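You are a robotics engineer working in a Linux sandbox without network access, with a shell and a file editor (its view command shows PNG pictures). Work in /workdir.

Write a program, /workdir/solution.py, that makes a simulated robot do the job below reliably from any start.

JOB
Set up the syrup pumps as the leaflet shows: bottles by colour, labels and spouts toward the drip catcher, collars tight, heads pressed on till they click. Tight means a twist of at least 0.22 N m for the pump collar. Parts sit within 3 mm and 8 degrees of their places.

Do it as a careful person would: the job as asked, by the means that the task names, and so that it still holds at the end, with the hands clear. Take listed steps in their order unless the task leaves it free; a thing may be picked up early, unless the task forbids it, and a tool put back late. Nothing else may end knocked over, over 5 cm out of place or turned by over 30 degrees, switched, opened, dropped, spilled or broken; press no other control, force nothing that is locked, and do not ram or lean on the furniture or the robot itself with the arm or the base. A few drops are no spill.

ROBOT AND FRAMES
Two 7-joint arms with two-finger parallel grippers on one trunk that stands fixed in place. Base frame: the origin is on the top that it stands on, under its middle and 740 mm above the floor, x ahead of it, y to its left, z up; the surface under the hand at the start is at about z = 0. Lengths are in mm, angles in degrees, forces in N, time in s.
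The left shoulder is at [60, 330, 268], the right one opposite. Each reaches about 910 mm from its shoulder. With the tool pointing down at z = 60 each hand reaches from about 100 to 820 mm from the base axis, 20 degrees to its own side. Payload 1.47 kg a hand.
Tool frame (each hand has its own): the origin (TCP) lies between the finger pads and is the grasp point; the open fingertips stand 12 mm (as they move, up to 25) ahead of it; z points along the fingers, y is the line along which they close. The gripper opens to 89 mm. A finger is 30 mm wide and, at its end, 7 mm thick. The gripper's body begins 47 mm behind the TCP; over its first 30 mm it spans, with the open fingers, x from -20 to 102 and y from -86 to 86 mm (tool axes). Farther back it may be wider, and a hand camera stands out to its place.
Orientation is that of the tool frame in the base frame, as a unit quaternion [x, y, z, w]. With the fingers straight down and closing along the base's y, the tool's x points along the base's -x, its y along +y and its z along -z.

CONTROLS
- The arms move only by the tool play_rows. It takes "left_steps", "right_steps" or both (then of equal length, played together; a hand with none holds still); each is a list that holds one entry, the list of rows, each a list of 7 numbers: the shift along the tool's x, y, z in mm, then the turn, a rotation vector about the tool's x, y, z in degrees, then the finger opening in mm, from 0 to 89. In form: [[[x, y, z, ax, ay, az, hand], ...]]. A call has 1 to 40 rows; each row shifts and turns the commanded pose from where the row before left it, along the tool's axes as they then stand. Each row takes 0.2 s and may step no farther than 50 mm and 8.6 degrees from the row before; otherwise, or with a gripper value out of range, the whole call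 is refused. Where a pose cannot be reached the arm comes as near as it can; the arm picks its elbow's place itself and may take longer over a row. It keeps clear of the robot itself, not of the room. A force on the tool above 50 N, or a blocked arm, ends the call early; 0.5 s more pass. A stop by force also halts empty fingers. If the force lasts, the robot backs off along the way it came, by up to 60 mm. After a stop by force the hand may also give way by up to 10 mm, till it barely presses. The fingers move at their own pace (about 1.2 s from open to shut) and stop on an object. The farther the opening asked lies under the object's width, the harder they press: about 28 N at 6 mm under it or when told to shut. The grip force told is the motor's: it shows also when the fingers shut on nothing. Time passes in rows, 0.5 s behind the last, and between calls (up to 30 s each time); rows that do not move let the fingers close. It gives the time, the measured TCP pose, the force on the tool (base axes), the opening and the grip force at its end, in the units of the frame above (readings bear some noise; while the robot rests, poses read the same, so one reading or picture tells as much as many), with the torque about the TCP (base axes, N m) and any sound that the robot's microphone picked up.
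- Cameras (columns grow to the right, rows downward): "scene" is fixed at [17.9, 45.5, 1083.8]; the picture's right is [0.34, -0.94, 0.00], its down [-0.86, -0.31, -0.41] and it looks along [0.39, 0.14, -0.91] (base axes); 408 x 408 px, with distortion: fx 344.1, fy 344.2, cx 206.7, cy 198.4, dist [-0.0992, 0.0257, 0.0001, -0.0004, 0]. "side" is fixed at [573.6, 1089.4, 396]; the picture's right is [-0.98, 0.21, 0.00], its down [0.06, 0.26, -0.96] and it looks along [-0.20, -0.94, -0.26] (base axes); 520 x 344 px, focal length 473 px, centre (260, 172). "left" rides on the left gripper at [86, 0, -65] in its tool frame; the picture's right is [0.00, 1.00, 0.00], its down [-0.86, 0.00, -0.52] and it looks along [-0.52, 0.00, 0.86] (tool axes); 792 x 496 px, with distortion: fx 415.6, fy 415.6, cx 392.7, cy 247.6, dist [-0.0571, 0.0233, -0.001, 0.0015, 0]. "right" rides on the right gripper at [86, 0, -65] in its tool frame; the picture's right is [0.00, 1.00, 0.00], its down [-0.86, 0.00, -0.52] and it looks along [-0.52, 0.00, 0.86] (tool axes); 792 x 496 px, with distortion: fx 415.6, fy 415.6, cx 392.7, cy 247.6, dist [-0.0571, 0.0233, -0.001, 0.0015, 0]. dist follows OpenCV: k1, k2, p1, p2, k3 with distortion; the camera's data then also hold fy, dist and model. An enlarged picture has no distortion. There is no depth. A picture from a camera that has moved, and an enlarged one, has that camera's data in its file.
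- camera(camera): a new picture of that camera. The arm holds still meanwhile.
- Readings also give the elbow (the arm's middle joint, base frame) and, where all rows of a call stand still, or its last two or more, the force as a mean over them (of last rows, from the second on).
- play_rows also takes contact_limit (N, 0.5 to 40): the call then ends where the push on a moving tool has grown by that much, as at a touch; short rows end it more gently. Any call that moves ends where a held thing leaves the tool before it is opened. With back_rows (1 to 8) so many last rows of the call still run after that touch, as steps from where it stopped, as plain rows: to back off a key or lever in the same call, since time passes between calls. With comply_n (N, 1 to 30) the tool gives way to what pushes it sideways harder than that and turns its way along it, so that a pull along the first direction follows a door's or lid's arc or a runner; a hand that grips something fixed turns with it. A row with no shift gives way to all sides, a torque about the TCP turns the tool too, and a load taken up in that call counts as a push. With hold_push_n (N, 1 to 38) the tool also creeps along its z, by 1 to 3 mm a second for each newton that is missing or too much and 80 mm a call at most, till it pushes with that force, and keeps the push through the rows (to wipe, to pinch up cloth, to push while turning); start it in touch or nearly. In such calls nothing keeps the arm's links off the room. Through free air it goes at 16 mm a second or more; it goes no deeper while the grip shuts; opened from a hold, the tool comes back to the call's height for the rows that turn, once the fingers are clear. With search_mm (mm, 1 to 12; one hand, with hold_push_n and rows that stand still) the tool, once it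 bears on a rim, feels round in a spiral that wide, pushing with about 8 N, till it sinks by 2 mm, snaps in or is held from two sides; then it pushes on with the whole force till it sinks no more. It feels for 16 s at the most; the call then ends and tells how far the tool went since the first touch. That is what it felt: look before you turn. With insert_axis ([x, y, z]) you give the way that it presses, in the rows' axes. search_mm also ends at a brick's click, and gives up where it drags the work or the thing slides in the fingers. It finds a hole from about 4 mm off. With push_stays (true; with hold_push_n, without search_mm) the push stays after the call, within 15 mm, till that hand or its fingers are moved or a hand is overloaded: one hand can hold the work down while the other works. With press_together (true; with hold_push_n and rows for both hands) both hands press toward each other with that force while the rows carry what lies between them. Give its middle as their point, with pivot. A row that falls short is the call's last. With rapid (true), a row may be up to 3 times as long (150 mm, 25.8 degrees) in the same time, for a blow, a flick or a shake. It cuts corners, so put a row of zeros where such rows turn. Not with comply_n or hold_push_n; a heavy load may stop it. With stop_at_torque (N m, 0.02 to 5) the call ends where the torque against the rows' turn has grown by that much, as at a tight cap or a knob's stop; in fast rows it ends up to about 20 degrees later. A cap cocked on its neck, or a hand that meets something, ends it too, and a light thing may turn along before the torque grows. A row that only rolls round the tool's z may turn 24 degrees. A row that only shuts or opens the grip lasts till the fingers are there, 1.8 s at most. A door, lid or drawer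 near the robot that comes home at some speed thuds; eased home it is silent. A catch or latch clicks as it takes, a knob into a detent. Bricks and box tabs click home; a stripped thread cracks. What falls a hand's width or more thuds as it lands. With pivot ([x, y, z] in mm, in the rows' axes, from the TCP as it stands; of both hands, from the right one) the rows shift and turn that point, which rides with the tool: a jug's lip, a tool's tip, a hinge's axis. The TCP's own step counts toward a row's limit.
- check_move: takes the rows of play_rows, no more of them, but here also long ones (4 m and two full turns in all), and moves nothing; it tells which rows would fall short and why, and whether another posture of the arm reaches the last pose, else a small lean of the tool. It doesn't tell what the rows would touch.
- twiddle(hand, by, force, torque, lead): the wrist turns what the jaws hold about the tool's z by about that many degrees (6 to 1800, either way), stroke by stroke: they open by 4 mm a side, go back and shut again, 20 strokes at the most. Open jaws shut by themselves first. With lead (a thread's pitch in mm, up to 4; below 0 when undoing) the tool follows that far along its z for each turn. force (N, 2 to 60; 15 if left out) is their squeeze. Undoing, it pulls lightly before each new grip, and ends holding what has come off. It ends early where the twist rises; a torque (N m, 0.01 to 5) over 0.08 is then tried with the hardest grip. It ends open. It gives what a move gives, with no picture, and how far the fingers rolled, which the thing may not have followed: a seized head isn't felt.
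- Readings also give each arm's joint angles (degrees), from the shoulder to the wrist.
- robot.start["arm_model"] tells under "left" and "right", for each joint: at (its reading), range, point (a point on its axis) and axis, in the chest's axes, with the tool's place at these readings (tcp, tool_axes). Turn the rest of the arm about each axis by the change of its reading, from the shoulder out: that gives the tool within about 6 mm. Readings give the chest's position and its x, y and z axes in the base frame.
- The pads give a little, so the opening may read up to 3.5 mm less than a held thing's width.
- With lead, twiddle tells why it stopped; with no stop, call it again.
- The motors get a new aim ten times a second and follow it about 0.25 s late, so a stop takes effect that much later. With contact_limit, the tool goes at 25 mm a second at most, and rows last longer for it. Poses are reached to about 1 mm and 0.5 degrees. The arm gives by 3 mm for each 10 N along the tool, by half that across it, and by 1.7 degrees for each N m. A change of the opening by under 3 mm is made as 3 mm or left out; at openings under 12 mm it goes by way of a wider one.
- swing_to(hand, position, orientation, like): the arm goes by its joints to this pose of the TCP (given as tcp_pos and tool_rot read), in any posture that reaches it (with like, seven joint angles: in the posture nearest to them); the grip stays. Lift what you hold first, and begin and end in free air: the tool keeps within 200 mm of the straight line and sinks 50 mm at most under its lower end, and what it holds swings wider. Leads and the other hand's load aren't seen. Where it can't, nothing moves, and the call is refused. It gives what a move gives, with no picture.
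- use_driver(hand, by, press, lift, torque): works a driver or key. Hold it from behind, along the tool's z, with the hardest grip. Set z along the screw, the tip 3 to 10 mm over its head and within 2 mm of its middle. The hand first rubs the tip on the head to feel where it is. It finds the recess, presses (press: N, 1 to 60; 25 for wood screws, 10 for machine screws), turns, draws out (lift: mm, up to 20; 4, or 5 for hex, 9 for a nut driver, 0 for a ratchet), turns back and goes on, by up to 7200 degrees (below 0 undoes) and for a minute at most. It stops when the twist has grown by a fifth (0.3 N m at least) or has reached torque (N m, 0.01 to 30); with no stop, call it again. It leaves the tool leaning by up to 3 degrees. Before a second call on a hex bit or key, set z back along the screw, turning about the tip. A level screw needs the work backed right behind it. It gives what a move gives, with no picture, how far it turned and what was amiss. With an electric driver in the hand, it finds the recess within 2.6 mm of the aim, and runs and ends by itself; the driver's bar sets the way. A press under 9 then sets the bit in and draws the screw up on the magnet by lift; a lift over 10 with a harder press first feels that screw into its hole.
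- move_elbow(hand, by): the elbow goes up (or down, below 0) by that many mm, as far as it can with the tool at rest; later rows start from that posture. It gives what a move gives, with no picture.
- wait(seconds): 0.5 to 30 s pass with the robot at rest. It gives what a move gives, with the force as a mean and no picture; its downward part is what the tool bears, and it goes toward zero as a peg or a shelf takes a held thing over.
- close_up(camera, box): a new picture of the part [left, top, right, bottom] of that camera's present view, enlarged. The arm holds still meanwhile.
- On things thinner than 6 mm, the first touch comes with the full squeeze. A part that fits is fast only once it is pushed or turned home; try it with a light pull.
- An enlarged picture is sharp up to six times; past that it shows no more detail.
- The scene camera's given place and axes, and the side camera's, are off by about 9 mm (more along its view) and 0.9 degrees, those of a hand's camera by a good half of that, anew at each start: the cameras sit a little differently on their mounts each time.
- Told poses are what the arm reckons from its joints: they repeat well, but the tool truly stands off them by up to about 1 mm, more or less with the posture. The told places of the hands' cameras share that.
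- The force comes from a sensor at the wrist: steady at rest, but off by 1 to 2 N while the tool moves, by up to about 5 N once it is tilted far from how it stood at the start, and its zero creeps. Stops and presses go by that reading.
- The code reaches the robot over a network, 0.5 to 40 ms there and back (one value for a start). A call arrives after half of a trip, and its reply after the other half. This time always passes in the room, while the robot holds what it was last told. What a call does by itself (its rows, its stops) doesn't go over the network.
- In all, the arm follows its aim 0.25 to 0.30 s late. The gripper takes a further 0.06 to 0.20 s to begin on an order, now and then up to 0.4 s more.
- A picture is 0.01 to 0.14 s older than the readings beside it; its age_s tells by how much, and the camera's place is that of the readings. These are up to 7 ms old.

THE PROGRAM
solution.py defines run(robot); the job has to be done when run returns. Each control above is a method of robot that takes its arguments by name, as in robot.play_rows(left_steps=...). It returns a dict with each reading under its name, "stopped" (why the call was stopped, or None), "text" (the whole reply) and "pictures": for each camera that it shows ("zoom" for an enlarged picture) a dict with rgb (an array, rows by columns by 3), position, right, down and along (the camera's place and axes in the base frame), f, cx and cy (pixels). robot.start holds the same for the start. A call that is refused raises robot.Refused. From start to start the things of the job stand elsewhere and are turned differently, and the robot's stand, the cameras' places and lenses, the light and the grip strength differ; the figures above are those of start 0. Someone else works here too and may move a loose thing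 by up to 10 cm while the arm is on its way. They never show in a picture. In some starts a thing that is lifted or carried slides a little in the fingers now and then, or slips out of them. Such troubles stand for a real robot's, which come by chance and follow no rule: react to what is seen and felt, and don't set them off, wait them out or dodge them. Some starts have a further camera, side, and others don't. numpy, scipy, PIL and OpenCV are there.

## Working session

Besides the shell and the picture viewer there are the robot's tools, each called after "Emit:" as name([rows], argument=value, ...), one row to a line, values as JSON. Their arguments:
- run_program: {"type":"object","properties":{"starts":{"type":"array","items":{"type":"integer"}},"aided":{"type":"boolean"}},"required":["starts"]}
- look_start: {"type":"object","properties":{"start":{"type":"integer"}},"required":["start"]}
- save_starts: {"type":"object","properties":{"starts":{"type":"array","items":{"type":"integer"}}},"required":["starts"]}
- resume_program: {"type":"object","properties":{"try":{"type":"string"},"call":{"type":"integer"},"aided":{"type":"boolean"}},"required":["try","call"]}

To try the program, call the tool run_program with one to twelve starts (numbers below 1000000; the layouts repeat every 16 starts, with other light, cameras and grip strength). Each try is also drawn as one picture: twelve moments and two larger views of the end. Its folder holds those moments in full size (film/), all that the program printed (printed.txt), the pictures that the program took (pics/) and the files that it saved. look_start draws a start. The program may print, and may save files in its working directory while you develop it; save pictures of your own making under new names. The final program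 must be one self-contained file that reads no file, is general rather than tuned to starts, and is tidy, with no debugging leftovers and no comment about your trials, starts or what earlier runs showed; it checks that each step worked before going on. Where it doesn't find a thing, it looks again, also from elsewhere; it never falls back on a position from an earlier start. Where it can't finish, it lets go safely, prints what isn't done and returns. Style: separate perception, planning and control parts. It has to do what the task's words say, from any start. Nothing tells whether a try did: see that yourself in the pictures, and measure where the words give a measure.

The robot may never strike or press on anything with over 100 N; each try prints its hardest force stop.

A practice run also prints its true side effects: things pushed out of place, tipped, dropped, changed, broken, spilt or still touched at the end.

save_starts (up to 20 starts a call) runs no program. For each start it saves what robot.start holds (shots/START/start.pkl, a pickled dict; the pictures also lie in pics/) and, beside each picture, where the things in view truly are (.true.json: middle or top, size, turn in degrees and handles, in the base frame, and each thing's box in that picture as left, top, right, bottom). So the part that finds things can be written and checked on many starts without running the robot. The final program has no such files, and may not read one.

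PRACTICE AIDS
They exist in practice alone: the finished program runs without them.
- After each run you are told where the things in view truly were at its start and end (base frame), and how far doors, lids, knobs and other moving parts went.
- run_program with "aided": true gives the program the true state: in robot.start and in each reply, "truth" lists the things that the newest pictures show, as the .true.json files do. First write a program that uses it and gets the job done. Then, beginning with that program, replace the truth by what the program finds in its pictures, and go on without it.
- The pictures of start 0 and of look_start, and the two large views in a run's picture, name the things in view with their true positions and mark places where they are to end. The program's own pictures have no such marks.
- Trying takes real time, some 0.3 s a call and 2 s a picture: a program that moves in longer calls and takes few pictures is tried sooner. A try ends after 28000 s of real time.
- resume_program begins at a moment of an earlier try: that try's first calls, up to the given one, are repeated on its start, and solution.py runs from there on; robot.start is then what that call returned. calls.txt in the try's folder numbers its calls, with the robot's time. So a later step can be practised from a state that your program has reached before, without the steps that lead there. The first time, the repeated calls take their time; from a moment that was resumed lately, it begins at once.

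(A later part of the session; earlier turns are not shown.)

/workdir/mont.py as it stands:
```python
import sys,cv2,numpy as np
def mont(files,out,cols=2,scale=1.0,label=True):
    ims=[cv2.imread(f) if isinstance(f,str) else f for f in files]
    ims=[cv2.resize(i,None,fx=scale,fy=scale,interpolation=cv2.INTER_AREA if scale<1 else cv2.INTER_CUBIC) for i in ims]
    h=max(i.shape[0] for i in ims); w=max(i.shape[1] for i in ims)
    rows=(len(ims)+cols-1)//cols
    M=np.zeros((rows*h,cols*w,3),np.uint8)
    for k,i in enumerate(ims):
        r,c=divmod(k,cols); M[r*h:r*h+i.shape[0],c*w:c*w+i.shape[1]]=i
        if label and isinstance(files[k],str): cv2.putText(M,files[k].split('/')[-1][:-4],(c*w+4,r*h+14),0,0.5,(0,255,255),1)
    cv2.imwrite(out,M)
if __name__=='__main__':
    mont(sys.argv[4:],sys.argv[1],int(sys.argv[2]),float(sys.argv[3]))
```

```bash
cd /workdir; cat src/c_vision.py
```

```text
# =============================================================================
# Perception: pictures, and fitting a model's edges to them
# =============================================================================

def camera_pose(picture):
    axes = np.c_[picture["right"], picture["down"], picture["along"]]
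    pose = np.eye(4)
    pose[:3, :3], pose[:3, 3] = Rotation.from_matrix(axes).as_matrix(), picture["position"]
    return pose


@dataclass(eq=False)
class Mount:
    """How a camera truly sits, as a correction to its told pose."""
    error: np.ndarray = field(default_factory=lambda: np.zeros(6))

    @property
    def known(self):
        return self.error.any()


class View:
    """A picture with its camera, and the things known to stand in its way."""

    def __init__(self, picture, mount, in_the_way=()):
        self.rgb, self.told, self.mount = picture["rgb"], camera_pose(picture), mount
        self.in_the_way = list(in_the_way)
        self.focal = np.array([picture["f"], picture.get("fy", picture["f"])])
        self.centre = np.array([picture["cx"], picture["cy"]])
        self.dist = np.array(picture.get("dist", np.zeros(5)), float)
        self.size = np.array(self.rgb.shape[1::-1])

    @property
    def pose(self):
        return self.told @ twist(*self.mount.error)

    @property
    def eye(self):
        return self.pose[:3, 3]

    @property
    def matrix(self):
        return np.array([[self.focal[0], 0, self.centre[0]], [0, self.focal[1], self.centre[1]], [0, 0, 1]])

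    @cached_property
    def tones(self):
        """The picture on a scale on which its grain is about the same in dark and light."""
        return 16 * np.sqrt(self.rgb.astype(np.float32) + 6)

    @cached_property
    def straightened(self):
        """The tones without the lens's distortion, and a mask of the pixels that nothing known covers."""
        free = np.ones(self.rgb.shape[:2], np.uint8)
        for thing in self.in_the_way:
            for solid in thing.shape.solids:
                points = mapped(thing.pose, solid.surface(6.0))
                points = points[mapped(inverse(self.pose), points)[:, 2] > 20]
                if len(points):
                    cv2.fillConvexPoly(free, cv2.convexHull(self.project(points).astype(np.int32)), 0)
        free = cv2.erode(free, np.ones((25, 25), np.uint8))
        return [cv2.undistort(image, self.matrix, self.dist) for image in (self.tones, free)]

    def project(self, points):
        local = mapped(inverse(self.pose), points)
        x, y = np.moveaxis(np.clip(local[..., :2] / np.maximum(local[..., 2:], 1e-3), -3, 3), -1, 0)
        k1, k2, p1, p2, k3 = self.dist
        square = x * x + y * y
        gain = 1 + square * (k1 + square * (k2 + square * k3))
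        bent = [x * gain + 2 * p1 * x * y + p2 * (square + 2 * x * x),
                y * gain + 2 * p2 * x * y + p1 * (square + 2 * y * y)]
        return np.stack(bent, -1) * self.focal + self.centre

    def rays(self, pixels):
        flat = cv2.undistortPoints(np.asarray(pixels, float).reshape(-1, 1, 2), self.matrix, self.dist)[:, 0]
        return np.c_[flat, np.ones(len(flat))] @ self.pose[:3, :3].T

    def on_level(self, pixels, z):
        rays = self.rays(pixels)
        return self.eye + rays * (z - self.eye[2]) / np.minimum(rays[:, 2:], -1e-3)

    def holds(self, pixels, margin=3):
        return ((pixels > margin) & (pixels < self.size - 1 - margin)).all(-1)

    def sees(self, points, things=()):
        """Which of the points are in the picture and hidden by none of the things."""
        seen = self.holds(self.project(points))
        for thing in (*things, *self.in_the_way):
            seen[seen] = ~hidden_by(thing, points[seen], self.eye)
        return seen


def hidden_by(thing, points, eye):
    """Follows the lines of sight from the points to the eye; tells which run into the thing."""
    to_local = inverse(thing.pose)
    points, eye = mapped(to_local, points), mapped(to_local, eye)
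    ways, ends = unit(eye - points), length(eye - points, axis=1)
    nearest = np.sum((thing.shape.middle - points) * ways, axis=1)
    miss = length(points + ways * nearest[:, None] - thing.shape.middle, axis=1)
    gone, ends = np.maximum(nearest - thing.shape.radius, 0.0), np.minimum(ends, nearest + thing.shape.radius)
    hidden = np.zeros(len(points), bool)
    going = np.flatnonzero((miss < thing.shape.radius + 2) & (gone < ends))
    while len(going):
        gap = thing.shape.distance(points[going] + ways[going] * gone[going, None])
        hidden[going] = gap < -0.3
        gone[going] += np.maximum(gap, 1.5)
        going = going[~hidden[going] & (gone[going] < ends[going])]
    return hidden


def read_pixels(image, pixels):
    """The image's values at pixel places of any array shape."""
    flat = pixels.reshape(-1, 2).astype(np.float32)
    padded = np.zeros((-(-len(flat) // 1024) * 1024 + 1024, 2), np.float32)
    padded[:len(flat)] = flat
    values = cv2.remap(image, padded.reshape(-1, 1024, 2), None, cv2.INTER_LINEAR, borderMode=cv2.BORDER_REPLICATE)
    return values.reshape(-1, *image.shape[2:])[:len(flat)].reshape(*pixels.shape[:-1], *image.shape[2:])


class Outline:
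    """The visible edge samples of a thing in one view, and what the picture shows across them."""

    def __init__(self, view, thing, others=()):
        edges = thing.shape.edges(mapped(inverse(thing.pose), view.eye))
        edges = edges[view.sees(mapped(thing.pose, edges[:, :3]), [thing, *others])]
        self.view, self.local, self.signs = view, edges[:, :3], edges[:, 6]
        points, outward = mapped(thing.pose, self.local), edges[:, 3:6] @ thing.pose[:3, :3].T
        self.pixels = view.project(points)
        along = unit(view.project(points + 0.1 * unit(np.cross(outward, view.eye - points))) - self.pixels)
        across = (view.project(points + 0.1 * outward) - self.pixels) * 10
        self.normals = unit(across - along * np.sum(across * along, 1, keepdims=True))
        self.scale = view.focal[0] / length(view.eye - thing.middle)

    def __len__(self):
        return len(self.local)

    def offsets(self, pose):
        """How far the samples move across their edges, in pixels, if the thing is at this pose."""
        return np.sum((self.view.project(mapped(pose, self.local)) - self.pixels) * self.normals, axis=1)

    def profiles(self, reach):
        """Offsets out to the reach, and how clear an edge (0 to 1) each sample has at each."""
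        step = max(0.5, reach / 80)
        blur = max(1.0, step, min(0.2 * self.scale, 1.6)) / step
        count, spare = int(np.ceil(reach / step)), int(5 * blur)
        offsets = np.arange(-count - spare, count + spare + 1) * step
        along = self.normals[:, ::-1] * [1, -1] * np.clip(0.35 * self.scale, 0.7, 2.0)
        pixels = (self.pixels[:, None, None] + offsets[:, None, None] * self.normals[:, None, None]
                  + np.arange(-2, 3)[:, None] * along[:, None, None])
        tones = read_pixels(self.view.tones, pixels).mean(2)
        slope = ndimage.gaussian_filter1d(tones, blur, axis=1, order=1) * blur * 2.5
        contrast = np.sqrt(np.mean(slope ** 2, axis=2))
        contrast *= slope.sum(2) * self.signs[:, None] >= 0
        contrast = np.maximum(contrast - 0.7 * ndimage.gaussian_filter1d(contrast, 4 * blur, axis=1), 0)
        clear = contrast / (contrast + 6) * self.view.holds(pixels[:, :, 2], 1)
        return offsets[spare:-spare], clear[:, spare:-spare]

    def nearest_edges(self, reach):
        """For each sample, the offset of the clearest edge within the reach, and how clear it is."""
        offsets, clear = self.profiles(reach + 1)
        peaks = (clear[:, 1:-1] >= clear[:, :-2]) & (clear[:, 1:-1] > clear[:, 2:])
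        liking = peaks * clear[:, 1:-1] * (1 - 0.35 * (offsets[1:-1] / (reach + 1)) ** 2)
        rows, best = np.arange(len(self)), liking.argmax(1) + 1
        before, here, after = (clear[rows, best + side] / (1 - clear[rows, best + side]) for side in (-1, 0, 1))
        part = 0.5 * (before - after) / np.minimum(before - 2 * here + after, -1e-6)
        found = liking.max(1) > 0
        return np.where(found, offsets[best] + part * (offsets[1] - offsets[0]), 0), clear[rows, best] * found


@dataclass
class Match:
    """Where a thing was found, the share of its edge samples that show there, and their number."""
    pose: np.ndarray
    share: float
    count: int

    def good(self, share=0.55, count=20):
        return self.share >= share and self.count >= count


SCATTER = 2 * qmc.Sobol(6, seed=0).random(8192) - 1
CLEAR_EDGE = 0.3


class Fitter:
    """Moves a thing in the axes of a frame till its edges lie on those in the views."""

    def __init__(self, thing, views, others=(), axes=None):
        self.thing, self.views, self.others = thing, views, [other for other in others if other is not thing]
        self.axes = thing.pose if axes is None else axes
        self.held = inverse(self.axes) @ thing.pose
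        self.change = np.zeros(6)

    def pose(self, change):
        return self.axes @ twist(*change) @ self.held

    def outlines(self):
        moved = self.thing.at(self.pose(self.change))
        return [outline for view in self.views if len(outline := Outline(view, moved, self.others))]

    def slopes(self, outline):
        return np.stack([outline.offsets(self.pose(self.change + 0.1 * axis)) * 10 for axis in np.eye(6)], 1)

    def search(self, spread):
        """Jumps to the best of many changes scattered within the spread."""
        free = np.count_nonzero(spread)
        count = {1: 128, 2: 1024, 3: 4096}.get(free, 8192)
        changes = np.zeros((count, 6))
        changes[1:, spread > 0] = SCATTER[1:count, :free] * spread[spread > 0]
        scores = -0.01 * np.sum((changes / np.maximum(spread, 1e-6)) ** 2, axis=1)
        for outline in self.outlines():
            moves = (self.slopes(outline) @ changes.T).astype(np.float32)
            offsets, clear = outline.profiles(np.abs(moves).max() + 1)
            step = offsets[1] - offsets[0]
            gap = 1.7 * moves.std() / count ** (1 / free) / step
            clear = ndimage.maximum_filter1d(clear, 2 * int(0.7 * gap) + 1, axis=1)
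            clear = ndimage.gaussian_filter1d(clear, max(0.5 * gap, 0.5), axis=1)
            scores += np.take_along_axis(clear, np.rint((moves - offsets[0]) / step).astype(int), 1).sum(0)
        self.change = self.change + changes[scores.argmax()]

    def settle(self, slack, reach):
        """One robust least-squares step toward the nearest edges; slack is how far each axis may be off."""
        slopes, misses, weights = [np.zeros((0, 6))], [np.zeros(0)], [np.zeros(0)]
        for outline in self.outlines():
            within = max(1.5, reach * outline.scale)
            offsets, clear = outline.nearest_edges(within)
            slopes.append(self.slopes(outline) / within)
            misses.append(offsets / within)
            weights.append(clear * (clear > CLEAR_EDGE / 2))
        slopes, misses, weights = np.vstack(slopes), np.concatenate(misses), np.concatenate(weights)
        stiffness, step = 1 / np.maximum(slack, 1e-4) ** 2, np.zeros(6)
        for _ in range(8):
            trust = weights / (1 + ((misses - slopes @ step) / 0.35) ** 2)
            step = np.linalg.solve(slopes.T * trust @ slopes + np.diag(stiffness),
                                   slopes.T * trust @ misses - stiffness * self.change)
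        self.change = self.change + step

    def match(self):
        shown = [np.zeros(0, bool)]
        for outline in self.outlines():
            within = max(1.2, 0.5 * outline.scale)
            offsets, clear = outline.nearest_edges(within)
            shown.append((clear > CLEAR_EDGE) & (np.abs(offsets) < within))
        shown = np.concatenate(shown)
        return Match(self.pose(self.change), float(shown.sum() / max(len(shown), 1)), len(shown))


def fit(thing, views, spread, slack=(0,) * 6, others=(), axes=None):
    """Finds the thing within the spread (three shifts, three turns) of its pose; it may also give by the slack."""
    spread, matches = np.array(spread, float), []
    for shares in ((), (1.0, 0.3) if spread[:3].max() < 8 else (1.0, 0.35, 0.12)):
        fitter = Fitter(thing, views, others, axes)
        for share in shares:
            fitter.search(spread * share)
        for reach in (1.0, 0.6, 0.4):
            fitter.settle(np.maximum(spread, slack), reach)
        matches.append(fitter.match())
    return max(matches, key=lambda match: match.share)


def calibrate(mount, views, caddy, spread, others=()):
    """Finds the mount's error from several views of the caddy; returns the caddy's match."""
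    seen_at = [fit(caddy, [view], (spread, spread, spread, 0, 0, spread / 6), (0, 0, 0, 1.5, 1.5, 0), others)
               for view in views]
    pairs = [(view, found.pose) for view, found in zip(views, seen_at) if found.good(0.45, 60)]
    if len(pairs) < 3:
        return Match(caddy.pose, 0.0, 0)
    guess = np.r_[mount.error, caddy.pose[:2, 3], 0.0, yaw_of(caddy.pose)]
    expected = np.array([6, 6, 8, 1, 1, 1, 1e4, 1e4, 1, 1e4])
    for reach in (1.5, 2.5, 1.5):
        outlines = [Outline(view, caddy.at(pose), others) for view, pose in pairs]
        edges = [outline.nearest_edges(reach) for outline in outlines]

        def misses(values):
            mount.error = values[:6]
            pose = upright(*values[6:])
            return np.concatenate([(outline.offsets(pose) - offsets) * clear
                                   for outline, (offsets, clear) in zip(outlines, edges)] + [values / expected])

        guess = least_squares(misses, guess, loss="soft_l1", f_scale=0.3).x
        mount.error = guess[:6]
        pairs = [(view, upright(*guess[6:])) for view, _ in pairs]
    return Fitter(caddy.at(upright(*guess[6:])), [view for view, _ in pairs], others).match()
```

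```bash
cd /workdir; cat src/d_survey.py
```

```text
def line_with_ends(half):
    """The outline of a lone straight edge; an edge that runs on beyond its ends matches it badly."""
    ends = [samples(between((side * (half + 10), 0, 0), (side * (half + 100), 0, 0), 6), (1, 0, 0), 0)
            for side in (-1, 1)]
    return np.vstack([samples(between((-half, 0, 0), (half, 0, 0), 6), (0, 1, 0), 0), *ends])


def turns(*angles):
    return tuple(twist(about_z=angle) for angle in angles)


@dataclass(frozen=True)
class Sought:
    """How a kind of thing is searched for on the chart and then confirmed in the views."""
    shape: Shape
    level: float
    step: float             # of the chart
    yaws: tuple             # tried on the chart
    spread: tuple           # tried in the views
    share: float            # of its edge samples that must show there
    guesses: tuple = turns(0)       # poses that the chart cannot tell apart
    outline: np.ndarray = None      # if not that of the shape's top

    def candidates(self, views, foot, most):
        outline = top_outline(self.shape, self.level) if self.outline is None else self.outline
        return [raised(pose, foot) for pose in Chart(views, self.step).search(outline, foot + self.level, self.yaws, most)]


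SOUGHT = {
    "leaflet": Sought(LEAFLET, 5.0, 4.0, range(0, 180, 2), (25, 6, 0, 0, 0, 1.5), 0.8, turns(0, 180),
                      line_with_ends(210)),
    "jar": Sought(JAR, 0.0, 4.0, (0,), (10, 10, 0, 0, 0, 0), 0.56, outline=samples(spokes(40) * 50, spokes(40), 0)),
    "caddy": Sought(CADDY, CADDY_TOP, 4.0, range(0, 360, 3), (6, 6, 0, 0, 0, 3), 0.55),
    "rack": Sought(RACK, RACK_TOP, 4.0, range(0, 180, 3), (6, 5, 0, 0, 0, 3), 0.55),
    "bottle": Sought(BOTTLE, NECK_Z - 1, 1.5, (0,), (2, 2, 0, 0, 0, 17), 0.5, turns(0, 30, 60)),
    "catcher": Sought(CATCHER, CATCHER_TOP, 2.5, range(0, 180, 3), (3.5, 3, 0, 0, 0, 2.5), 0.55,
                      tuple(twist(x=slots * SLOT_PITCH) for slots in (0, -1, 1))),
    "head": Sought(HEAD, 25.0, 2.0, range(0, 360, 10), (3, 3, 0, 0, 0, 8), 0.5),
    "collar": Sought(COLLAR, 19.4, 1.5, (0,), (2, 2, 0, 0, 0, 0), 0.55),
    "spring": Sought(SPRING, 21.0, 1.5, (0,), (2, 2, 0, 0, 0, 0), 0.5),
}


def best_views(views, thing, others, most):
    """The views that show the thing best: much of it, and from near by."""
    points = mapped(thing.pose, thing.shape.points[::max(1, len(thing.shape.points) // 40)])
    points = points[points[:, 2] >= np.median(points[:, 2])]
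    worth = np.array([view.sees(points, others).mean() ** 2 / length(view.eye - thing.middle) for view in views])
    return [views[index] for index in np.argsort(-worth)[:most] if worth[index] > 0]


def confirm(thing, views, spread, others, guesses=turns(0)):
    """The thing's best match near its pose, in the views that show it best."""
    near = best_views(views, thing, others, 4)
    return max((fit(thing.at(thing.pose @ guess), near, spread, others=others) for guess in guesses),
               key=lambda match: match.share)


def overlaps(thing, others):
    """Whether the thing would stand in the room that another takes up."""
    points = mapped(thing.pose, (thing.shape.points + thing.shape.middle) / 2)
    return any(other.distance(points).min() < 0 for other in others
               if length(other.middle - thing.middle) < other.shape.radius + thing.shape.radius)


def find(name, count, views, others, foot=0.0):
    """Up to so many things of a kind that stand at the foot's height, clear of the others."""
    sought, matches, found = SOUGHT[name], [], []
    for pose in sought.candidates(views, foot, 24):
        thing = Thing(name, sought.shape, pose)
        if not overlaps(thing, others):
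            matches.append(confirm(thing, views, sought.spread, others, sought.guesses))
        if len(matches) >= count + 2 and sum(match.good(sought.share) for match in matches) >= count:
            break
    NOTE(name, [round(match.share, 2) for match in matches])
    for match in sorted(matches, key=lambda match: -match.share):
        thing = Thing(name, sought.shape, match.pose)
        if len(found) < count and match.good(sought.share) and not overlaps(thing, others + found):
            found.append(thing)
    return found


def bodies_in(rack, views, others):
    hung = [Thing("body", BODY, rack.pose @ twist(x, 0, RACK_TOP - FLANGE_Z)) for x in RACK_X]
    matches = [confirm(body, views, (3, 3, 0, 0, 0, 0), [rack, *others]) for body in hung]
    NOTE("bodies", [round(match.share, 2) for match in matches])
    return [body.at(match.pose) for body, match in zip(hung, matches) if match.good(0.55)]


HUES = {"red": 0.0, "orange": 30.0, "green": 130.0}


def colours_on(views, pose, patch, normal, others):
    """For each view that shows a flat patch, given in the pose's frame: its colours, and how large it shows."""
    points, normal = mapped(pose, patch), pose[:3, :3] @ normal
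    for view in views:
        sight = view.eye - points.mean(0)
        if (facing := unit(sight) @ normal) > 0.15 and view.sees(points, others).mean() > 0.9:
            yield read_pixels(view.rgb, view.project(points)) + 4.0, facing * 400 / length(sight)


def hue_of(views, pose, patch, normal, others):
    """The patch's hue, or None where no view shows it."""
    tints = [size * (colours / colours.sum(1, keepdims=True)).mean(0) @ np.exp(2j * np.pi * np.arange(3) / 3)
             for colours, size in colours_on(views, pose, patch, normal, others)]
    return float(np.angle(sum(tints), deg=True)) if tints else None


def name_hues(hues, names):
    """Deals out the colours' names to the hues, each at most once."""
    return min(itertools.permutations(names, len(hues)),
               key=lambda order: sum(wrapped(hue - HUES[name]) ** 2 for hue, name in zip(hues, order)))


TAGS = [lattice(x + spaced(-24, 24, 4), [-2.6], (20, 24, 28)) for x in POCKETS_X]
LABEL_PATCHES = np.array([lattice((-14, -12, 12, 14), [-25.2], (72, 76, 80, 84)),     # paper beside the label's dot
                          lattice((-3, -1, 1, 3), [-25.2], (74, 76, 78, 80)),         # the dot
                          lattice((-12, -4, 4, 12), [-25.2], (94, 96, 98, 100))])     # the bottle above the label
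FACES = (0, 90, 180, 270)


def pocket_colours(caddy, views, others):
    """The colours of the pockets' tags, or None where the views leave them open."""
    hues = [hue_of(views, caddy.pose, tag, (0, -1, 0), others) for tag in TAGS]
    NOTE("tags", hues)
    return None if None in hues else name_hues(hues, HUES)


def labelled_faces(bottle, views, others):
    """For each face that the views show, by its turn, how much paler the label's place is than its surroundings."""
    faces = {}
    for turn in FACES:
        shown = list(colours_on(views, bottle.pose @ twist(about_z=turn), LABEL_PATCHES.reshape(-1, 3), (0, -1, 0),
                                others))
        if shown and max(size for _, size in shown) > 0.2:
            pale = np.log([np.median(colours.min(1).reshape(3, -1), axis=1) for colours, _ in shown])
            faces[turn] = np.average(pale[:, 0] - pale[:, 1:].max(1), weights=[size ** 2 for _, size in shown])
    NOTE("label", bottle.colour, {turn: round(float(pale), 2) for turn, pale in faces.items()})
    return faces


def label_turn(faces):
    """The turn that brings a bottle's -y side onto its label, or None where that is still open."""
    if faces and max(faces.values()) > 0.3:
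        return max(faces, key=faces.get)
    unseen = [turn for turn in FACES if turn not in faces]
    return unseen[0] if len(unseen) == 1 else None


# =============================================================================
# Perception: what stands where on the table
# =============================================================================

SHOULDERS = {"left": np.array([60.0, 330.0, 268.0]), "right": np.array([60.0, -330.0, 268.0])}
TRUNK = [Thing("post", POST, np.eye(4)), Thing("mast", MAST, twist(-5, 0, 105, about_y=-13))]
ROBOT = [*TRUNK, *(Thing("arm", ARM_FOOT, upright(*shoulder[:2])) for shoulder in SHOULDERS.values())]

SEATS_Z = {"bottle": POCKET_FLOOR, "body": POCKET_FLOOR + NECK_Z - FLANGE_Z, "collar": 125.0, "spring": 144.6,
           "head": 170.0}
SLOTS = [("catcher", 1), *itertools.product(SEATS_Z, (1, 0, 2))]


def seat(name, pocket):
    """A part's place in the caddy's frame."""
    if name == "catcher":
        return upright(0, TRAY_Y, TRAY_FLOOR)
    return upright(POCKETS_X[pocket], POCKET_Y, SEATS_Z[name])


class Bench:
    """What is known to be on the table. Placed parts are kept by their slot, a name and a pocket."""

    def __init__(self):
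        self.caddy, self.loose, self.fixtures, self.placed = None, [], [], {}
        self.colours = LEAFLET_COLOURS

    def things(self, *without):
        """All that takes up room, but for these."""
        known = [self.caddy, *self.placed.values(), *self.loose, *self.fixtures]
        return [thing for thing in known if thing is not None and thing not in without]

    def place_of(self, name, pocket):
        return self.caddy.pose @ seat(name, pocket)

    def stack(self, pocket):
        return [part for (name, where), part in self.placed.items() if where == pocket and name != "catcher"]

    def wanted(self, name):
        return sum(slot[0] == name and slot not in self.placed for slot in SLOTS)

    def missing(self):
        return [name for name in ("catcher", *SEATS_Z)
                if sum(part.name == name for part in self.loose) < self.wanted(name)]

    def station(self):
        """The caddy with all that is in it, as one thing."""
        back = inverse(self.caddy.pose)
        parts = [Posed(part.shape, back @ part.pose) for part in (self.caddy, *self.placed.values())]
        return Thing("station", Shape(parts), self.caddy.pose)

    def move_station(self, pose):
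        change = pose @ inverse(self.caddy.pose)
        for part in (self.caddy, *self.placed.values()):
            part.pose = change @ part.pose

    def find_caddy(self, views):
        """Finds the caddy, and with it how the camera sits. Tells whether it did."""
        for pose in SOUGHT["caddy"].candidates(views, 0.0, 4):
            caddy = Thing("caddy", CADDY, pose)
            views[0].mount.error = np.zeros(6)
            match = calibrate(views[0].mount, best_views(views, caddy, [], 6), caddy, 18.0)
            NOTE("caddy", match, views[0].mount.error)
            if match.good(0.72):
                self.caddy = caddy.at(upright(*match.pose[:2, 3], 0, yaw_of(match.pose)))
                return True
        return False

    def find_station(self, views):
        """Finds the caddy anew, with whatever is in it. Tells whether it did."""
        station = self.station()
        best = confirm(station, views, (5, 5, 0, 0, 0, 2), ROBOT)
        if not best.good(0.65):
            guesses = SOUGHT["caddy"].candidates(views, 0.0, 4)
            guesses += [catcher.pose @ twist(about_z=turn) @ twist(y=-TRAY_Y, z=-TRAY_FLOOR) for turn in (0, 180)
                        for catcher in find("catcher", 1, views, ROBOT, TRAY_FLOOR)]
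            best = max([best, *(confirm(station.at(pose), views, (6, 6, 0, 0, 0, 3), ROBOT) for pose in guesses)],
                       key=lambda match: match.share)
        NOTE("station", best)
        if best.good(0.55):
            self.move_station(best.pose)
        return best.good(0.55)

    def take_stock(self, views):
        """Finds the leaflet, the rack and all loose parts."""
        if not any(thing.name == "wall" for thing in self.fixtures):
            self.fixtures = find("leaflet", 1, views, [self.caddy, *ROBOT])
            self.fixtures += [Thing("wall", WALL, leaflet.pose) for leaflet in self.fixtures]
            self.fixtures += find("jar", 1, views, self.things() + ROBOT)
        self.loose, self.fixtures = [], [thing for thing in self.fixtures if thing.name != "rack"]
        racks = {rack: bodies_in(rack, views, self.things()) for rack in find("rack", 2, views, self.things() + ROBOT)}
        if racks:
            rack = max(racks, key=lambda rack: len(racks[rack]))
            self.fixtures.append(rack)
            self.loose += racks[rack]
        for name in ("bottle", "catcher", "head", "collar", "spring"):
            if self.wanted(name):
                self.loose += find(name, self.wanted(name), views, self.things() + ROBOT)
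        bottles = [part for part in self.loose if part.name == "bottle"]
        hues = [hue_of(views, bottle.pose, spokes(16) * 19 + UP * SHOULDER_Z, UP, []) or 0.0 for bottle in bottles]
        free = set(HUES) - {part.colour for part in self.placed.values()}
        for bottle, colour in zip(bottles, name_hues(hues, free)):
            bottle.colour = colour
        NOTE("stock", self.loose, self.fixtures)
```

```bash
cd /workdir; cat lg.py; cat dev.py; grep -n "SETBACK\|step\|plan\|END" runs/026_start16/log.txt | cut -c1-200
```

```text
"lg.py RUN START [from [to]] [-a]: a run's log, without routes"
import sys,glob,re
a=[x for x in sys.argv[1:] if not x.startswith('-')]; f=glob.glob(f'/workdir/runs/{int(a[0]):03d}_start{a[1]}/log.txt')[0]
lo=int(a[2]) if len(a)>2 else 0; hi=int(a[3]) if len(a)>3 else 1e9; n=0
for l in open(f):
    m=re.match(r'\s*[#v](\d+)',l); n=int(m[1]) if m else n
    if not lo<=n<=hi or 'checkpoint' in l and '-c' not in sys.argv: continue
    if ' route ' in l and '-r' not in sys.argv: continue
    if l.startswith(' #') and '-a' not in sys.argv and not re.search('stopped|heard|reach|left the',l): continue
    l=re.sub(r'\s+',' ',l).replace('np.float64','').replace('[ ','[').replace(' ]',']')
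    l=re.sub(r'(?<![\d.])(-?)0\.(\d)',r'\1.\2',l); l=re.sub(r'(\d\d\d\.\d)\d',r'\1',l); l=re.sub(r'-?0\.(?=[ \]])','0',l).replace(' tilt .0','').replace(' share ',' s')
    print(l.strip()[:250])
"offline helpers: loads the source parts into one namespace"
import glob,pickle,time,sys
def NOTE(*a): print(*[x.round(2) if hasattr(x,'round') else x for x in a])
for f in sorted(glob.glob('/workdir/src/[a-h]_*.py')): exec(compile(open(f).read(),f,'exec'))
from mont import mont
def L(f): return pickle.load(open(f,'rb'))
def draw(view,things,others=(),gamma=.7):
    im=(255*(view.rgb[...,::-1]/255)**gamma).astype(np.uint8).copy()
    for t in things:
        o=Outline(view,t,[x for x in others if x is not t])
        if not len(o): continue
        off,cl=o.nearest_edges(max(1.2,.5*o.scale))
        for u,c in zip(o.pixels,cl): cv2.circle(im,tuple((u*16).astype(int)),16,(0,255,255) if c>CLEAR_EDGE else (255,0,255),-1,cv2.LINE_AA,4)
    return im
def show(m): return f'{m.pose[:3,3].round(2)} yaw {yaw_of(m.pose):.2f} tilt {tilt_of(m.pose):.2f} share {m.share:.2f} n {m.count}'
def V(f,mount=None):
    p=L(f); p['rgb']=cv2.imdecode(p['png'],1)
    v=View(p,mount or Mount(p['mount']),[Thing('fingers',Shape(finger_solids(p['opening'])),p['tool'])]); v.tool=p['tool']; v.hand=p['hand']; return v
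def pics(run,nums,cols=2,scale=1.,gamma=.8):
    d=RUN(run); ims=[]
    for n in nums:
        im=(255*(V(f'{d}/v{n:03d}.pkl').rgb[...,::-1]/255)**gamma).astype(np.uint8).copy(); cv2.putText(im,str(n),(5,28),0,1,(0,255,255),2); ims.append(im)
    mont(ims,'/workdir/v/m.png',cols,scale)

def RUN(run): return glob.glob(f'/workdir/runs/{run:03d}_*')[0] if isinstance(run,int) else f'/workdir/runs/{run[0]:03d}_start{run[1]}'
def nums(run): return sorted(int(f.split('/v')[-1][:-4]) for f in glob.glob(RUN(run)+'/v*.pkl'))
np.set_printoptions(precision=1,suppress=True,linewidth=200)
def load(st,r=None):
    r=r or (19 if st in (0,2,9,13) else 20)
    run=(r,st); ns=nums(run); d=RUN(run)
    txt=[l for l in open(d+'/log.txt') if 'calibrated' in l][0]; err=np.array(txt.split('[')[1].split(']')[0].split(),float)
    m=Mount(err); return [V(f'{d}/v{n:03d}.pkl',m) for n in ns],L(d+'/truth.pkl')
51:  v80 step (install catcher)
52:  v81 plan <catcher [ 349. -139.    0.] 71> left t0 l0 [-0.  0. 32.] 1 13.41
64:  v92 SETBACK the caddy is not where it was
111:  v168 step (install catcher)
112:  v169 plan <catcher [ 349. -141.    0.] 71> left t0 l0 [-0.  0. 32.] 1 13.44
122:  v179 SETBACK the left arm was stopped: stopped in row 5 (left hand): the held thing left the tool; the commanded pose is now the measured one
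164:  v249 step (install catcher)
165:  v250 plan <catcher [ 355. -107.    0.] 75> left t0 l0 [-0.  0. 32.] 1 13.36
187:  v269 step (install bottle)
188:  v270 plan <bottlegreen [547. 492.  -0.] -101> left t-90 l0 [ 0.  0. 96.] 1 11.23
219:  v292 SETBACK the bottle does not go in
259:  v347 step (install bottle)
260:  v348 plan <bottlegreen [547. 491.  -0.] -105> left t-90 l0 [ 0.  0. 96.] 1 11.39
281:  v364 step (install bottle)
282:  v365 plan <bottlered [449. 520.  -0.] 22> left t180 l0 [ 0. -0. 96.] None 29.44
298:  v379 step (install bottle)
299:  v380 plan <bottlered [ 300. -175.    0.] -90> left t0 l12 [ 3.  0. 95.] 0 20.46
322:  v398 step (install bottle)
323:  v399 plan <bottleorange [326. 447.  -0.] -58> left t180 l0 [ 0. -0. 96.] 2 3.70
333:  v409 SETBACK the left arm was stopped: stopped in row 9 (left hand): the held thing left the tool; the commanded pose is now the measured one
404:  v513 step (install bottle)
405:  v513 SETBACK no bottle is to be seen within reach
469:  v610 step (install bottle)
470:  v610 SETBACK no bottle is to be seen within reach
473:  v613 END 19
```

View /workdir/runs/026_start16/film.png

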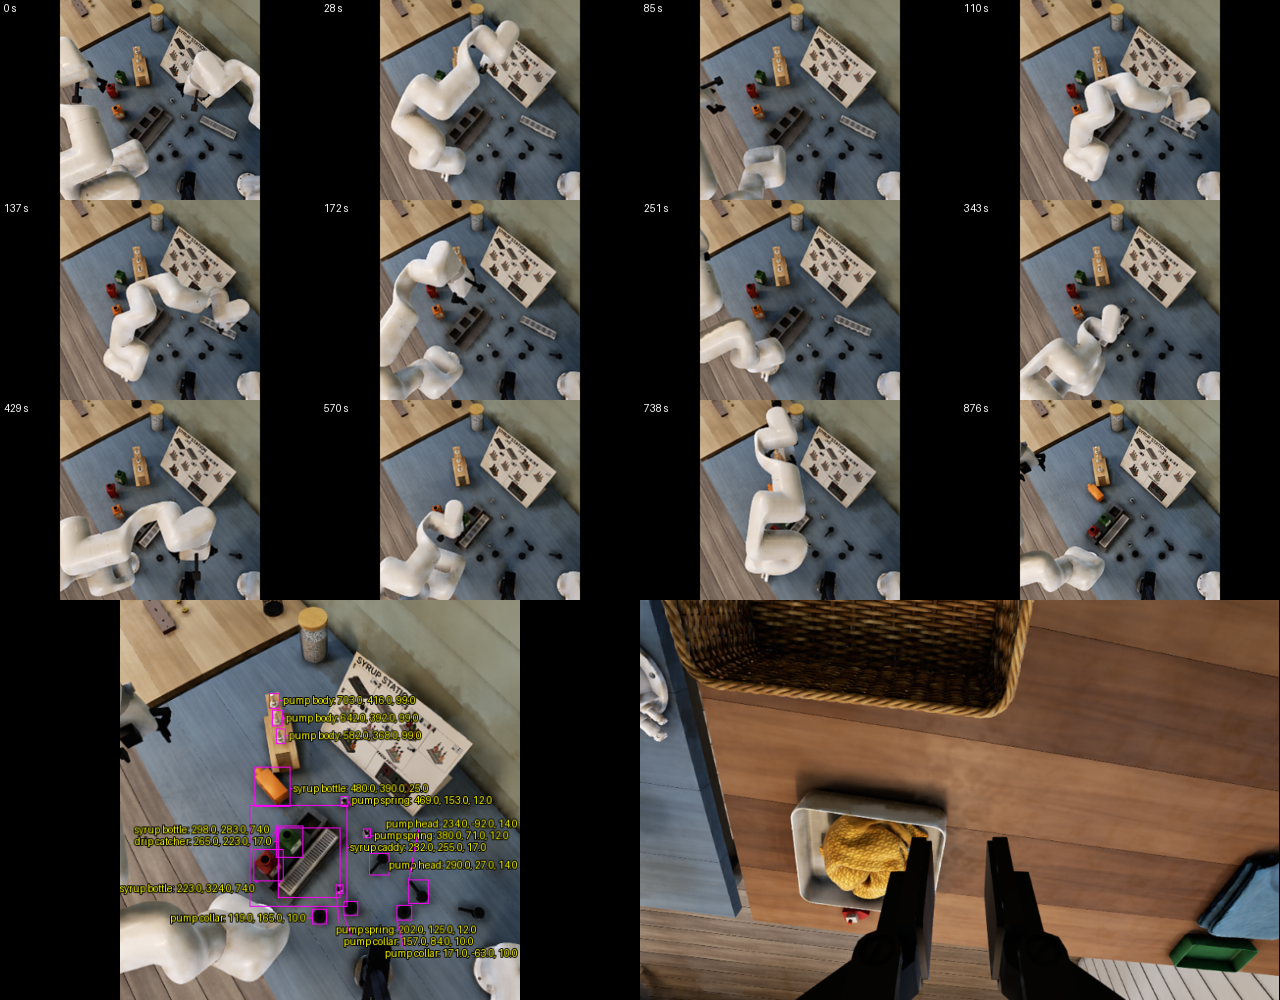

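```bash
cd /workdir; python3 lg.py 26 16 80 95 -a; echo; python3 lg.py 26 16 168 182 -a; echo; python3 lg.py 26 16 249 298 -a
```

```text
v80 tags (1.85 111.6 24.31)
v80 label orange {0: .01, 90: -.19, 180: -.1, 270: 1.39}
v80 label red {0: 1.14, 180: -.3, 270: .08}
v80 label green {0: -.04, 180: -.17, 270: 1.63}
v80 step (install catcher)
v81 plan <catcher [349. -139. 0] 71> left t0 l0 [0 0 32.] 1 13.41
#83 110s l 15r at [348.2 -139.7 106.4] F[.2 -.2 .4] T[.03 .04 0] op 66.0/.2 J[17, 33, 48, 106, -30, 55, -30]
v84 sight catcher [[348.6 -140.7 0] yaw 71.33 s.57 n 197] [-1.34 -.02 0 0 0 -.08]
#85 112s l 2r at [348.3 -141. 86.7] F[0 -.2 .3] T[.03 0 .01] op 66.0/.2 J[18, 35, 47, 106, -32, 53, -29]
#86 115s l 14r {'contact_limit': 6} at [348.7 -141.4 32.4] F[0 .1 .3] T[-.01 0 .01] op 66.0/.1 J[21, 40, 42, 107, -36, 47, -26]
#87 116s l 1r at [348.5 -141. 32.1] F[-.2 0 .3] T[.07 -.06 .01] op 50.0/24.3 J[21, 40, 42, 107, -36, 47, -26]
#88 118s l 6r at [348.3 -140.9 92.2] F[-.2 -.1 -1.7] T[.02 -.03 .01] op 50.0/24.4 J[18, 34, 47, 106, -30, 53, -30]
v89 in hand catcher [[347.2 -140.7 59.86] yaw 71.22 tilt 1.4 s.60 n 144] [.78 .13 .25 0 1.11 -.01] (((350.0 -138.0 69.00) -109.0 0 (59.00 78.00)))
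v89 slid catcher [[348.4 -138.4 57.74] yaw 71.44 tilt .4 s.99 n 146] [-1.48 -.21 2.36 .05 .01 -.23]
#91 123s l 18r at [265.4 220.9 74.1] F[0 -.1 -1.5] T[.01 -.01 .01] op 50.0/23.9 J[-2, -38, 39, 173, 34, 44, -24]
v92 in hand catcher [[262.5 221.9 39.4] yaw 151.1 tilt .1 s.98 n 150] [-.04 .03 .03 0 -.02 -.01] (((263.0 223.0 50.00) -29.00 0 (41.00 58.00)))
v92 sight caddy [[282.0 251.9 0] yaw -28.35 s.44 n 88] [1.54 -1.95 0 0 0 .4]
v92 SETBACK the caddy is not where it was
#93 126s l 10r at [264.9 221.2 204.1] F[-.2 .1 -1.4] T[-.01 -.02 .01] op 50.0/23.9 J[-4, -56, 27, 159, 23, 75, -24]
#95 130s l 17r at [347.6 -142.2 94.] F[-.3 -.1 -1.4] T[.02 -.03 .01] op 50.0/24.0 J[18, 34, 48, 106, -32, 54, -30]

v168 tags (2.01 111.8 24.15)
v168 label orange {0: -.01, 90: -.13, 180: -.04, 270: 1.41}
v168 label red {0: 1.54, 180: -.28, 270: .02}
v168 label green {0: .0, 180: -.08, 270: 1.51}
v168 step (install catcher)
v169 plan <catcher [349. -141. 0] 71> left t0 l0 [0 0 32.] 1 13.44
#171 225s l 15r at [349.6 -141.2 106.3] F[-.2 -.4 -.4] T[.06 -.01 .02] op 65.6/.1 J[26, 29, 37, 106, -21, 52, -36]
v172 sight catcher [[345.4 -149.8 0] yaw 71.21 s.56 n 189] [-9.76 .81 0 0 0 .09]
#173 226s l 2r at [345.3 -149.9 87.6] F[-.3 -.3 -.1] T[.05 -.03 .01] op 65.6/.1 J[28, 31, 36, 105, -23, 51, -34]
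#174 230s l 14r {'contact_limit': 6} at [345.3 -150.1 32.5] F[-.4 -.4 -.3] T[.06 -.05 .01] op 65.6/.1 J[31, 37, 32, 106, -27, 45, -32]
#175 231s l 1r at [345.1 -149.9 32.5] F[-.1 -.6 -.1] T[-.01 -.1 .02] op 50.0/25.0 J[30, 37, 32, 106, -27, 45, -32]
#176 233s l 6r at [345.5 -150.1 92.3] F[-.3 -.2 -1.7] T[.01 -.03 .01] op 50.0/25.3 J[28, 31, 36, 105, -23, 51, -35]
v177 in hand catcher [[344.9 -150.1 59.4] yaw 71.28 tilt 1.2 s.61 n 144] [.3 -.39 .3 .01 1.11 -.06] (((349.0 -139.0 68.00) -109.0 0 (60.00 77.00)))
v177 slid catcher [[345.3 -147.5 57.32] yaw 70.88 tilt .1 s.99 n 148] [-1.92 .17 2.39 .04 .02 .35]
#179 235s l 19r at [356.3 -63.1 109.6] F[-.4 -.2 .1] T[.02 -.04 .02] op 40.4/.0 J[18, 16, 36, 121, -13, 47, -30] {'stopped': 'row 5: the held thing left the tool'}
v179 SETBACK the left arm was stopped: stopped in row 5 (left hand): the held thing left the tool; the commanded pose is now the measured one
#180 237s l 10r at [355.7 -63. 239.3] F[-.1 -.3 0] T[.05 -.02 .01] op 40.4/.1 J[16, 5, 38, 110, -3, 66, -37]
#182 244s l 30r at [528. 289.2 349.1] F[-.4 -.2 0] T[.04 -.04 .01] op 88.4/.0 J[-9, -5, 12, 103, 5, 78, 132]

v249 tags (1.72 110.5 23.99)
v249 label orange {0: -.12, 90: -.16, 180: -.01, 270: 1.29}
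v249 label red {0: 1.94, 180: -.23, 270: -.01}
v249 label green {0: .06, 180: -.11, 270: 1.64}
v249 step (install catcher)
v250 plan <catcher [355. -107. 0] 75> left t0 l0 [0 0 32.] 1 13.36
#252 330s l 13r at [354.5 -107.8 106.9] F[0 -.2 -.1] T[.02 .01 .02] op 65.6/.0 J[21, 24, 38, 112, -19, 50, -36]
v253 sight catcher [[354.3 -108.4 0] yaw 75.38 s.65 n 197] [-.98 .01 0 0 0 .05]
#254 332s l 2r at [354.4 -108.5 87.9] F[-.4 -.3 -.2] T[.04 -.05 .01] op 65.6/.0 J[22, 26, 36, 113, -21, 47, -35]
#255 335s l 14r {'contact_limit': 6} at [354.4 -108.6 33.4] F[-.3 -.3 -.2] T[.05 -.04 .02] op 65.6/.0 J[25, 32, 32, 114, -26, 41, -31]
#256 336s l 1r at [354.5 -108.8 33.5] F[-1.1 -.1 1.9] T[.01 -.12 -.06] op 50.0/25.1 J[25, 32, 32, 114, -26, 41, -31]
#257 338s l 6r at [354.7 -108.5 93.2] F[-.2 -.4 -1.9] T[.05 -.02 .02] op 50.0/24.8 J[22, 25, 37, 113, -20, 48, -35]
v258 in hand catcher [[353.7 -108.7 59.35] yaw 75.34 tilt .9 s.69 n 146] [.8 -.08 .28 .01 .84 .02] (((356.0 -106.0 68.00) -105.0 0 (60.00 77.00)))
v258 slid catcher [[354.3 -107.0 57.85] yaw 75.51 tilt .2 s.99 n 147] [-.69 -.3 1.78 .06 0 -.15]
#260 343s l 17r at [264.2 221.2 74.8] F[0 -.4 -1.6] T[.03 -.01 .02] op 50.0/24.8 J[8, -36, 27, 174, 24, 42, -17]
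v261 in hand catcher [[261.7 221.6 39.36] yaw 151.4 tilt .3 s.98 n 150] [.01 .02 -.02 0 -.01 -.01] (((262.0 223.0 49.00) -29.00 0 (40.00 58.00)))
v261 sight caddy [[282.2 251.7 0] yaw -28.42 s.45 n 88] [1.87 -1.98 0 0 0 .29]
#262 344s l 3r at [262.1 214.6 60.6] F[-.3 -.3 -1.8] T[.05 -.05 .02] op 50.0/25.3 J[6, -32, 38, 174, 20, 37, -6]
#263 346s l 6r at [261.8 215.6 51.6] F[-.2 -.4 -1.7] T[.07 -.03 .02] op 50.0/25.3 J[6, -30, 39, 174, 20, 34, -5]
#264 347s l 5r at [263.6 214.5 51.2] F[-1.2 2.5 .8] T[.07 -.08 .08] op 50.0/24.6 J[5, -29, 40, 174, 19, 34, -4]
#265 349s l 4r at [263.2 214.8 50.1] F[-1.1 4. 3.2] T[.09 -.04 .13] op 50.0/24.7 J[6, -29, 39, 174, 20, 33, -5]
#266 350s l 3r at [263.2 214.8 50.1] F[-2.8 8. 8.6] T[.04 -.04 .1] op 50.0/24.8 J[6, -29, 39, 174, 20, 33, -5]
#267 351s l 1r at [263.3 214.9 50] F[0 -.3 -.3] T[.06 0 .03] op 54.4/.0 J[6, -29, 39, 174, 20, 32, -5]
#268 353s l 7r at [259.1 205. 107.] F[-.2 -.3 -.2] T[.05 -.05 .01] op 54.4/.1 J[10, -44, 34, 171, 20, 50, -5]
v269 sight catcher [[264.0 221.9 6.52] yaw 151.4 s.95 n 201] [1.85 -2.67 -1.48 0 0 -.17]
v269 placed catcher 1 (((265.0 223.0 17.00) -29.00 0 (8.00 25.00)))
v269 step (install bottle)
v270 plan <bottlegreen [547. 492. 0] -101> left t-90 l0 [0 0 96.] 1 11.23
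#272 359s l 22r at [547. 492.1 170.9] F[-.2 -.4 -.2] T[.06 -.02 .02] op 69.6/.1 J[-24, 12, 6, 112, -2, 56, -28]
v273 sight bottle [[549.6 491.2 0] yaw -104.4 s.62 n 171] [.34 2.75 0 0 0 -3.19]
#274 360s l 2r at [549.9 491.1 150.2] F[-.2 -.3 -.3] T[.04 -.02 .02] op 69.6/.1 J[-24, 14, 7, 114, -2, 53, -31]
#275 364s l 14r {'contact_limit': 6} at [549.5 490.6 95.8] F[-.4 -.4 -.3] T[.06 -.06 .02] op 69.6/.0 J[-24, 18, 6, 117, -3, 45, -30]
#276 365s l 1r at [549.6 490.5 95.9] F[-.1 -.3 .4] T[.06 -.01 .03] op 51.6/27.3 J[-24, 18, 6, 117, -3, 45, -30]
#277 367s l 5r at [550 490.7 140.5] F[-.2 -.3 -.9] T[.05 -.03 .01] op 51.6/27.2 J[-24, 14, 6, 114, -2, 52, -31]
v278 in hand bottle [[547.3 492. 44.15] yaw -104.3 tilt .2 s.65 n 97] [-1.1 -.56 .04 .01 -.28 -.03] (((547.0 492.0 109.0) -101.0 0 (45.00 173.0)))
v278 slid bottle [[547.0 492.1 39.71] yaw -104.0 tilt .5 s.74 n 105] [-1.69 -.12 4.48 .37 -.05 -.28]
#280 372s l 20r at [297.9 283.4 141.5] F[-.1 -.5 -.5] T[.07 -.01 .02] op 50.0/24.3 J[-17, -48, 30, 166, 25, 60, 52]
v281 in hand bottle [[296.6 283.0 45.35] yaw -28.88 tilt .8 s.62 n 98] [.2 .52 .01 .08 .55 .04] (((297.0 283.0 104.0) -29.00 1 (39.00 168.0)))
v281 slid bottle [[298.1 285.7 42.51] yaw -28.81 tilt 4.8 s.61 n 92] [-2.48 .16 3.02 -.16 4.6 -.04]
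v281 sight caddy [[283.0 254.8 0] yaw -28.70 s.63 n 178] [1.03 1.17 0 0 0 0]
#282 373s l 3r at [299.1 284.6 134.6] F[-.2 -.2 -.8] T[.03 -.03 .02] op 50.0/23.8 J[-17, -46, 30, 167, 26, 58, 52]
#283 376s l 11r {'contact_limit': 4} at [298.6 283.9 111.9] F[-.3 0 .3] T[.01 -.01 .01] op 50.0/23.8 J[-17, -42, 32, 169, 27, 53, 52] {'stopped': 'row 10: touch'}
v283 lowered [-1.11 -.84 5.95 -.13 .25 -.18] [-.3 0 .3]
#284 377s l 5r at [299.3 284.3 141.8] F[-.1 -.2 -.8] T[.03 -.02 .01] op 50.0/23.7 J[-18, -47, 30, 166, 25, 60, 52]
v285 in hand bottle [[297.6 283.2 45.61] yaw -28.37 tilt .7 s.56 n 98] [-.21 .01 .01 .07 .57 0] (((298.0 283.0 100.0) -28.00 1 (35.00 164.0)))
v285 slid bottle [[297.8 283.6 43.52] yaw -28.36 tilt 1.2 s.63 n 102] [-.58 .04 2.11 .14 1.13 -.01]
v285 sight caddy [[282.7 254.7 0] yaw -28.68 s.66 n 177] [.84 .96 0 0 0 .03]
#286 379s l 3r at [299.1 284.4 135.] F[-.3 -.3 -.9] T[.06 0 .02] op 50.0/23.8 J[-17, -46, 30, 167, 26, 58, 52]
#287 381s l 11r {'contact_limit': 4} at [299.4 284.6 116.2] F[-.6 -.1 .1] T[.04 -.03 .01] op 50.0/23.7 J[-17, -43, 31, 168, 27, 54, 51] {'stopped': 'row 9: touch'}
v287 lowered [.1 .3 10.24 .05 -.11 .05] [-.6 -.1 .1]
#288 383s l 4r at [298.9 284.3 142.4] F[-.3 -.2 -.9] T[.02 -.05 .01] op 50.0/23.4 J[-17, -47, 29, 166, 25, 60, 52]
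v289 in hand bottle [[297.3 282.5 46.25] yaw -28.65 tilt .3 s.61 n 98] [-.04 .03 .02 .07 .13 .02] (((298.0 283.0 100.0) -29.00 0 (36.00 164.0)))
v289 slid bottle [[297.4 282.7 45.72] yaw -28.66 tilt .5 s.60 n 98] [-.12 .05 .55 .13 .3 .03]
v289 sight caddy [[282.7 254.4 0] yaw -28.67 s.67 n 177] [.97 .7 0 0 0 .04]
#290 384s l 3r at [299.4 284.2 134.4] F[-.1 .8 -1.2] T[.19 -.02 -.01] op 50.0/23.7 J[-17, -46, 29, 166, 25, 58, 51]
#291 386s l 11r {'contact_limit': 4} at [299.6 284. 117.4] F[-.4 -.1 -1.] T[.09 -.03 .02] op 50.0/23.2 J[-17, -43, 31, 168, 26, 54, 52] {'stopped': 'row 8: touch'}
v291 lowered [.1 .2 11.42 .14 .12 -.23] [-.4 -.1 -1.]
#292 388s l 4r at [299.3 283.7 141.5] F[-.1 -.3 -1.1] T[.04 -.01 .01] op 50.0/24.3 J[-17, -46, 28, 166, 25, 60, 52]
v292 SETBACK the bottle does not go in
#293 390s l 10r at [298.3 284.2 271.8] F[-.4 -.2 -.9] T[.03 -.05 .01] op 50.0/23.9 J[-19, -52, 20, 148, 17, 84, 53]
#295 394s l 17r at [550.5 489.8 139.9] F[-.1 -.4 -.8] T[.05 -.01 .02] op 50.0/23.6 J[-22, 15, 5, 113, -2, 53, -30]
v296 in hand bottle [[547.7 490.4 43.85] yaw -104.0 s.60 n 96] [-.28 -.01 .03 -.03 -.26 0] (((548.0 491.0 99.00) -104.0 0 (35.00 163.0)))
v296 slid bottle [[547.7 490.4 37.63] yaw -104.0 tilt .1 s.63 n 107] [-.32 .03 6.25 .01 -.16 -.03]
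#297 398s l 13r {'contact_limit': 4} at [551.3 490.3 105.2] F[-.3 -.7 .2] T[.08 -.01 .02] op 50.0/24.0 J[-22, 18, 5, 115, -2, 48, -31] {'stopped': 'row 12: touch'}
#298 398s l 1r at [551.2 490.3 105.1] F[-.1 -.3 -.2] T[.04 -.02 .01] op 60.0/.1 J[-22, 18, 5, 115, -2, 48, -31]
```

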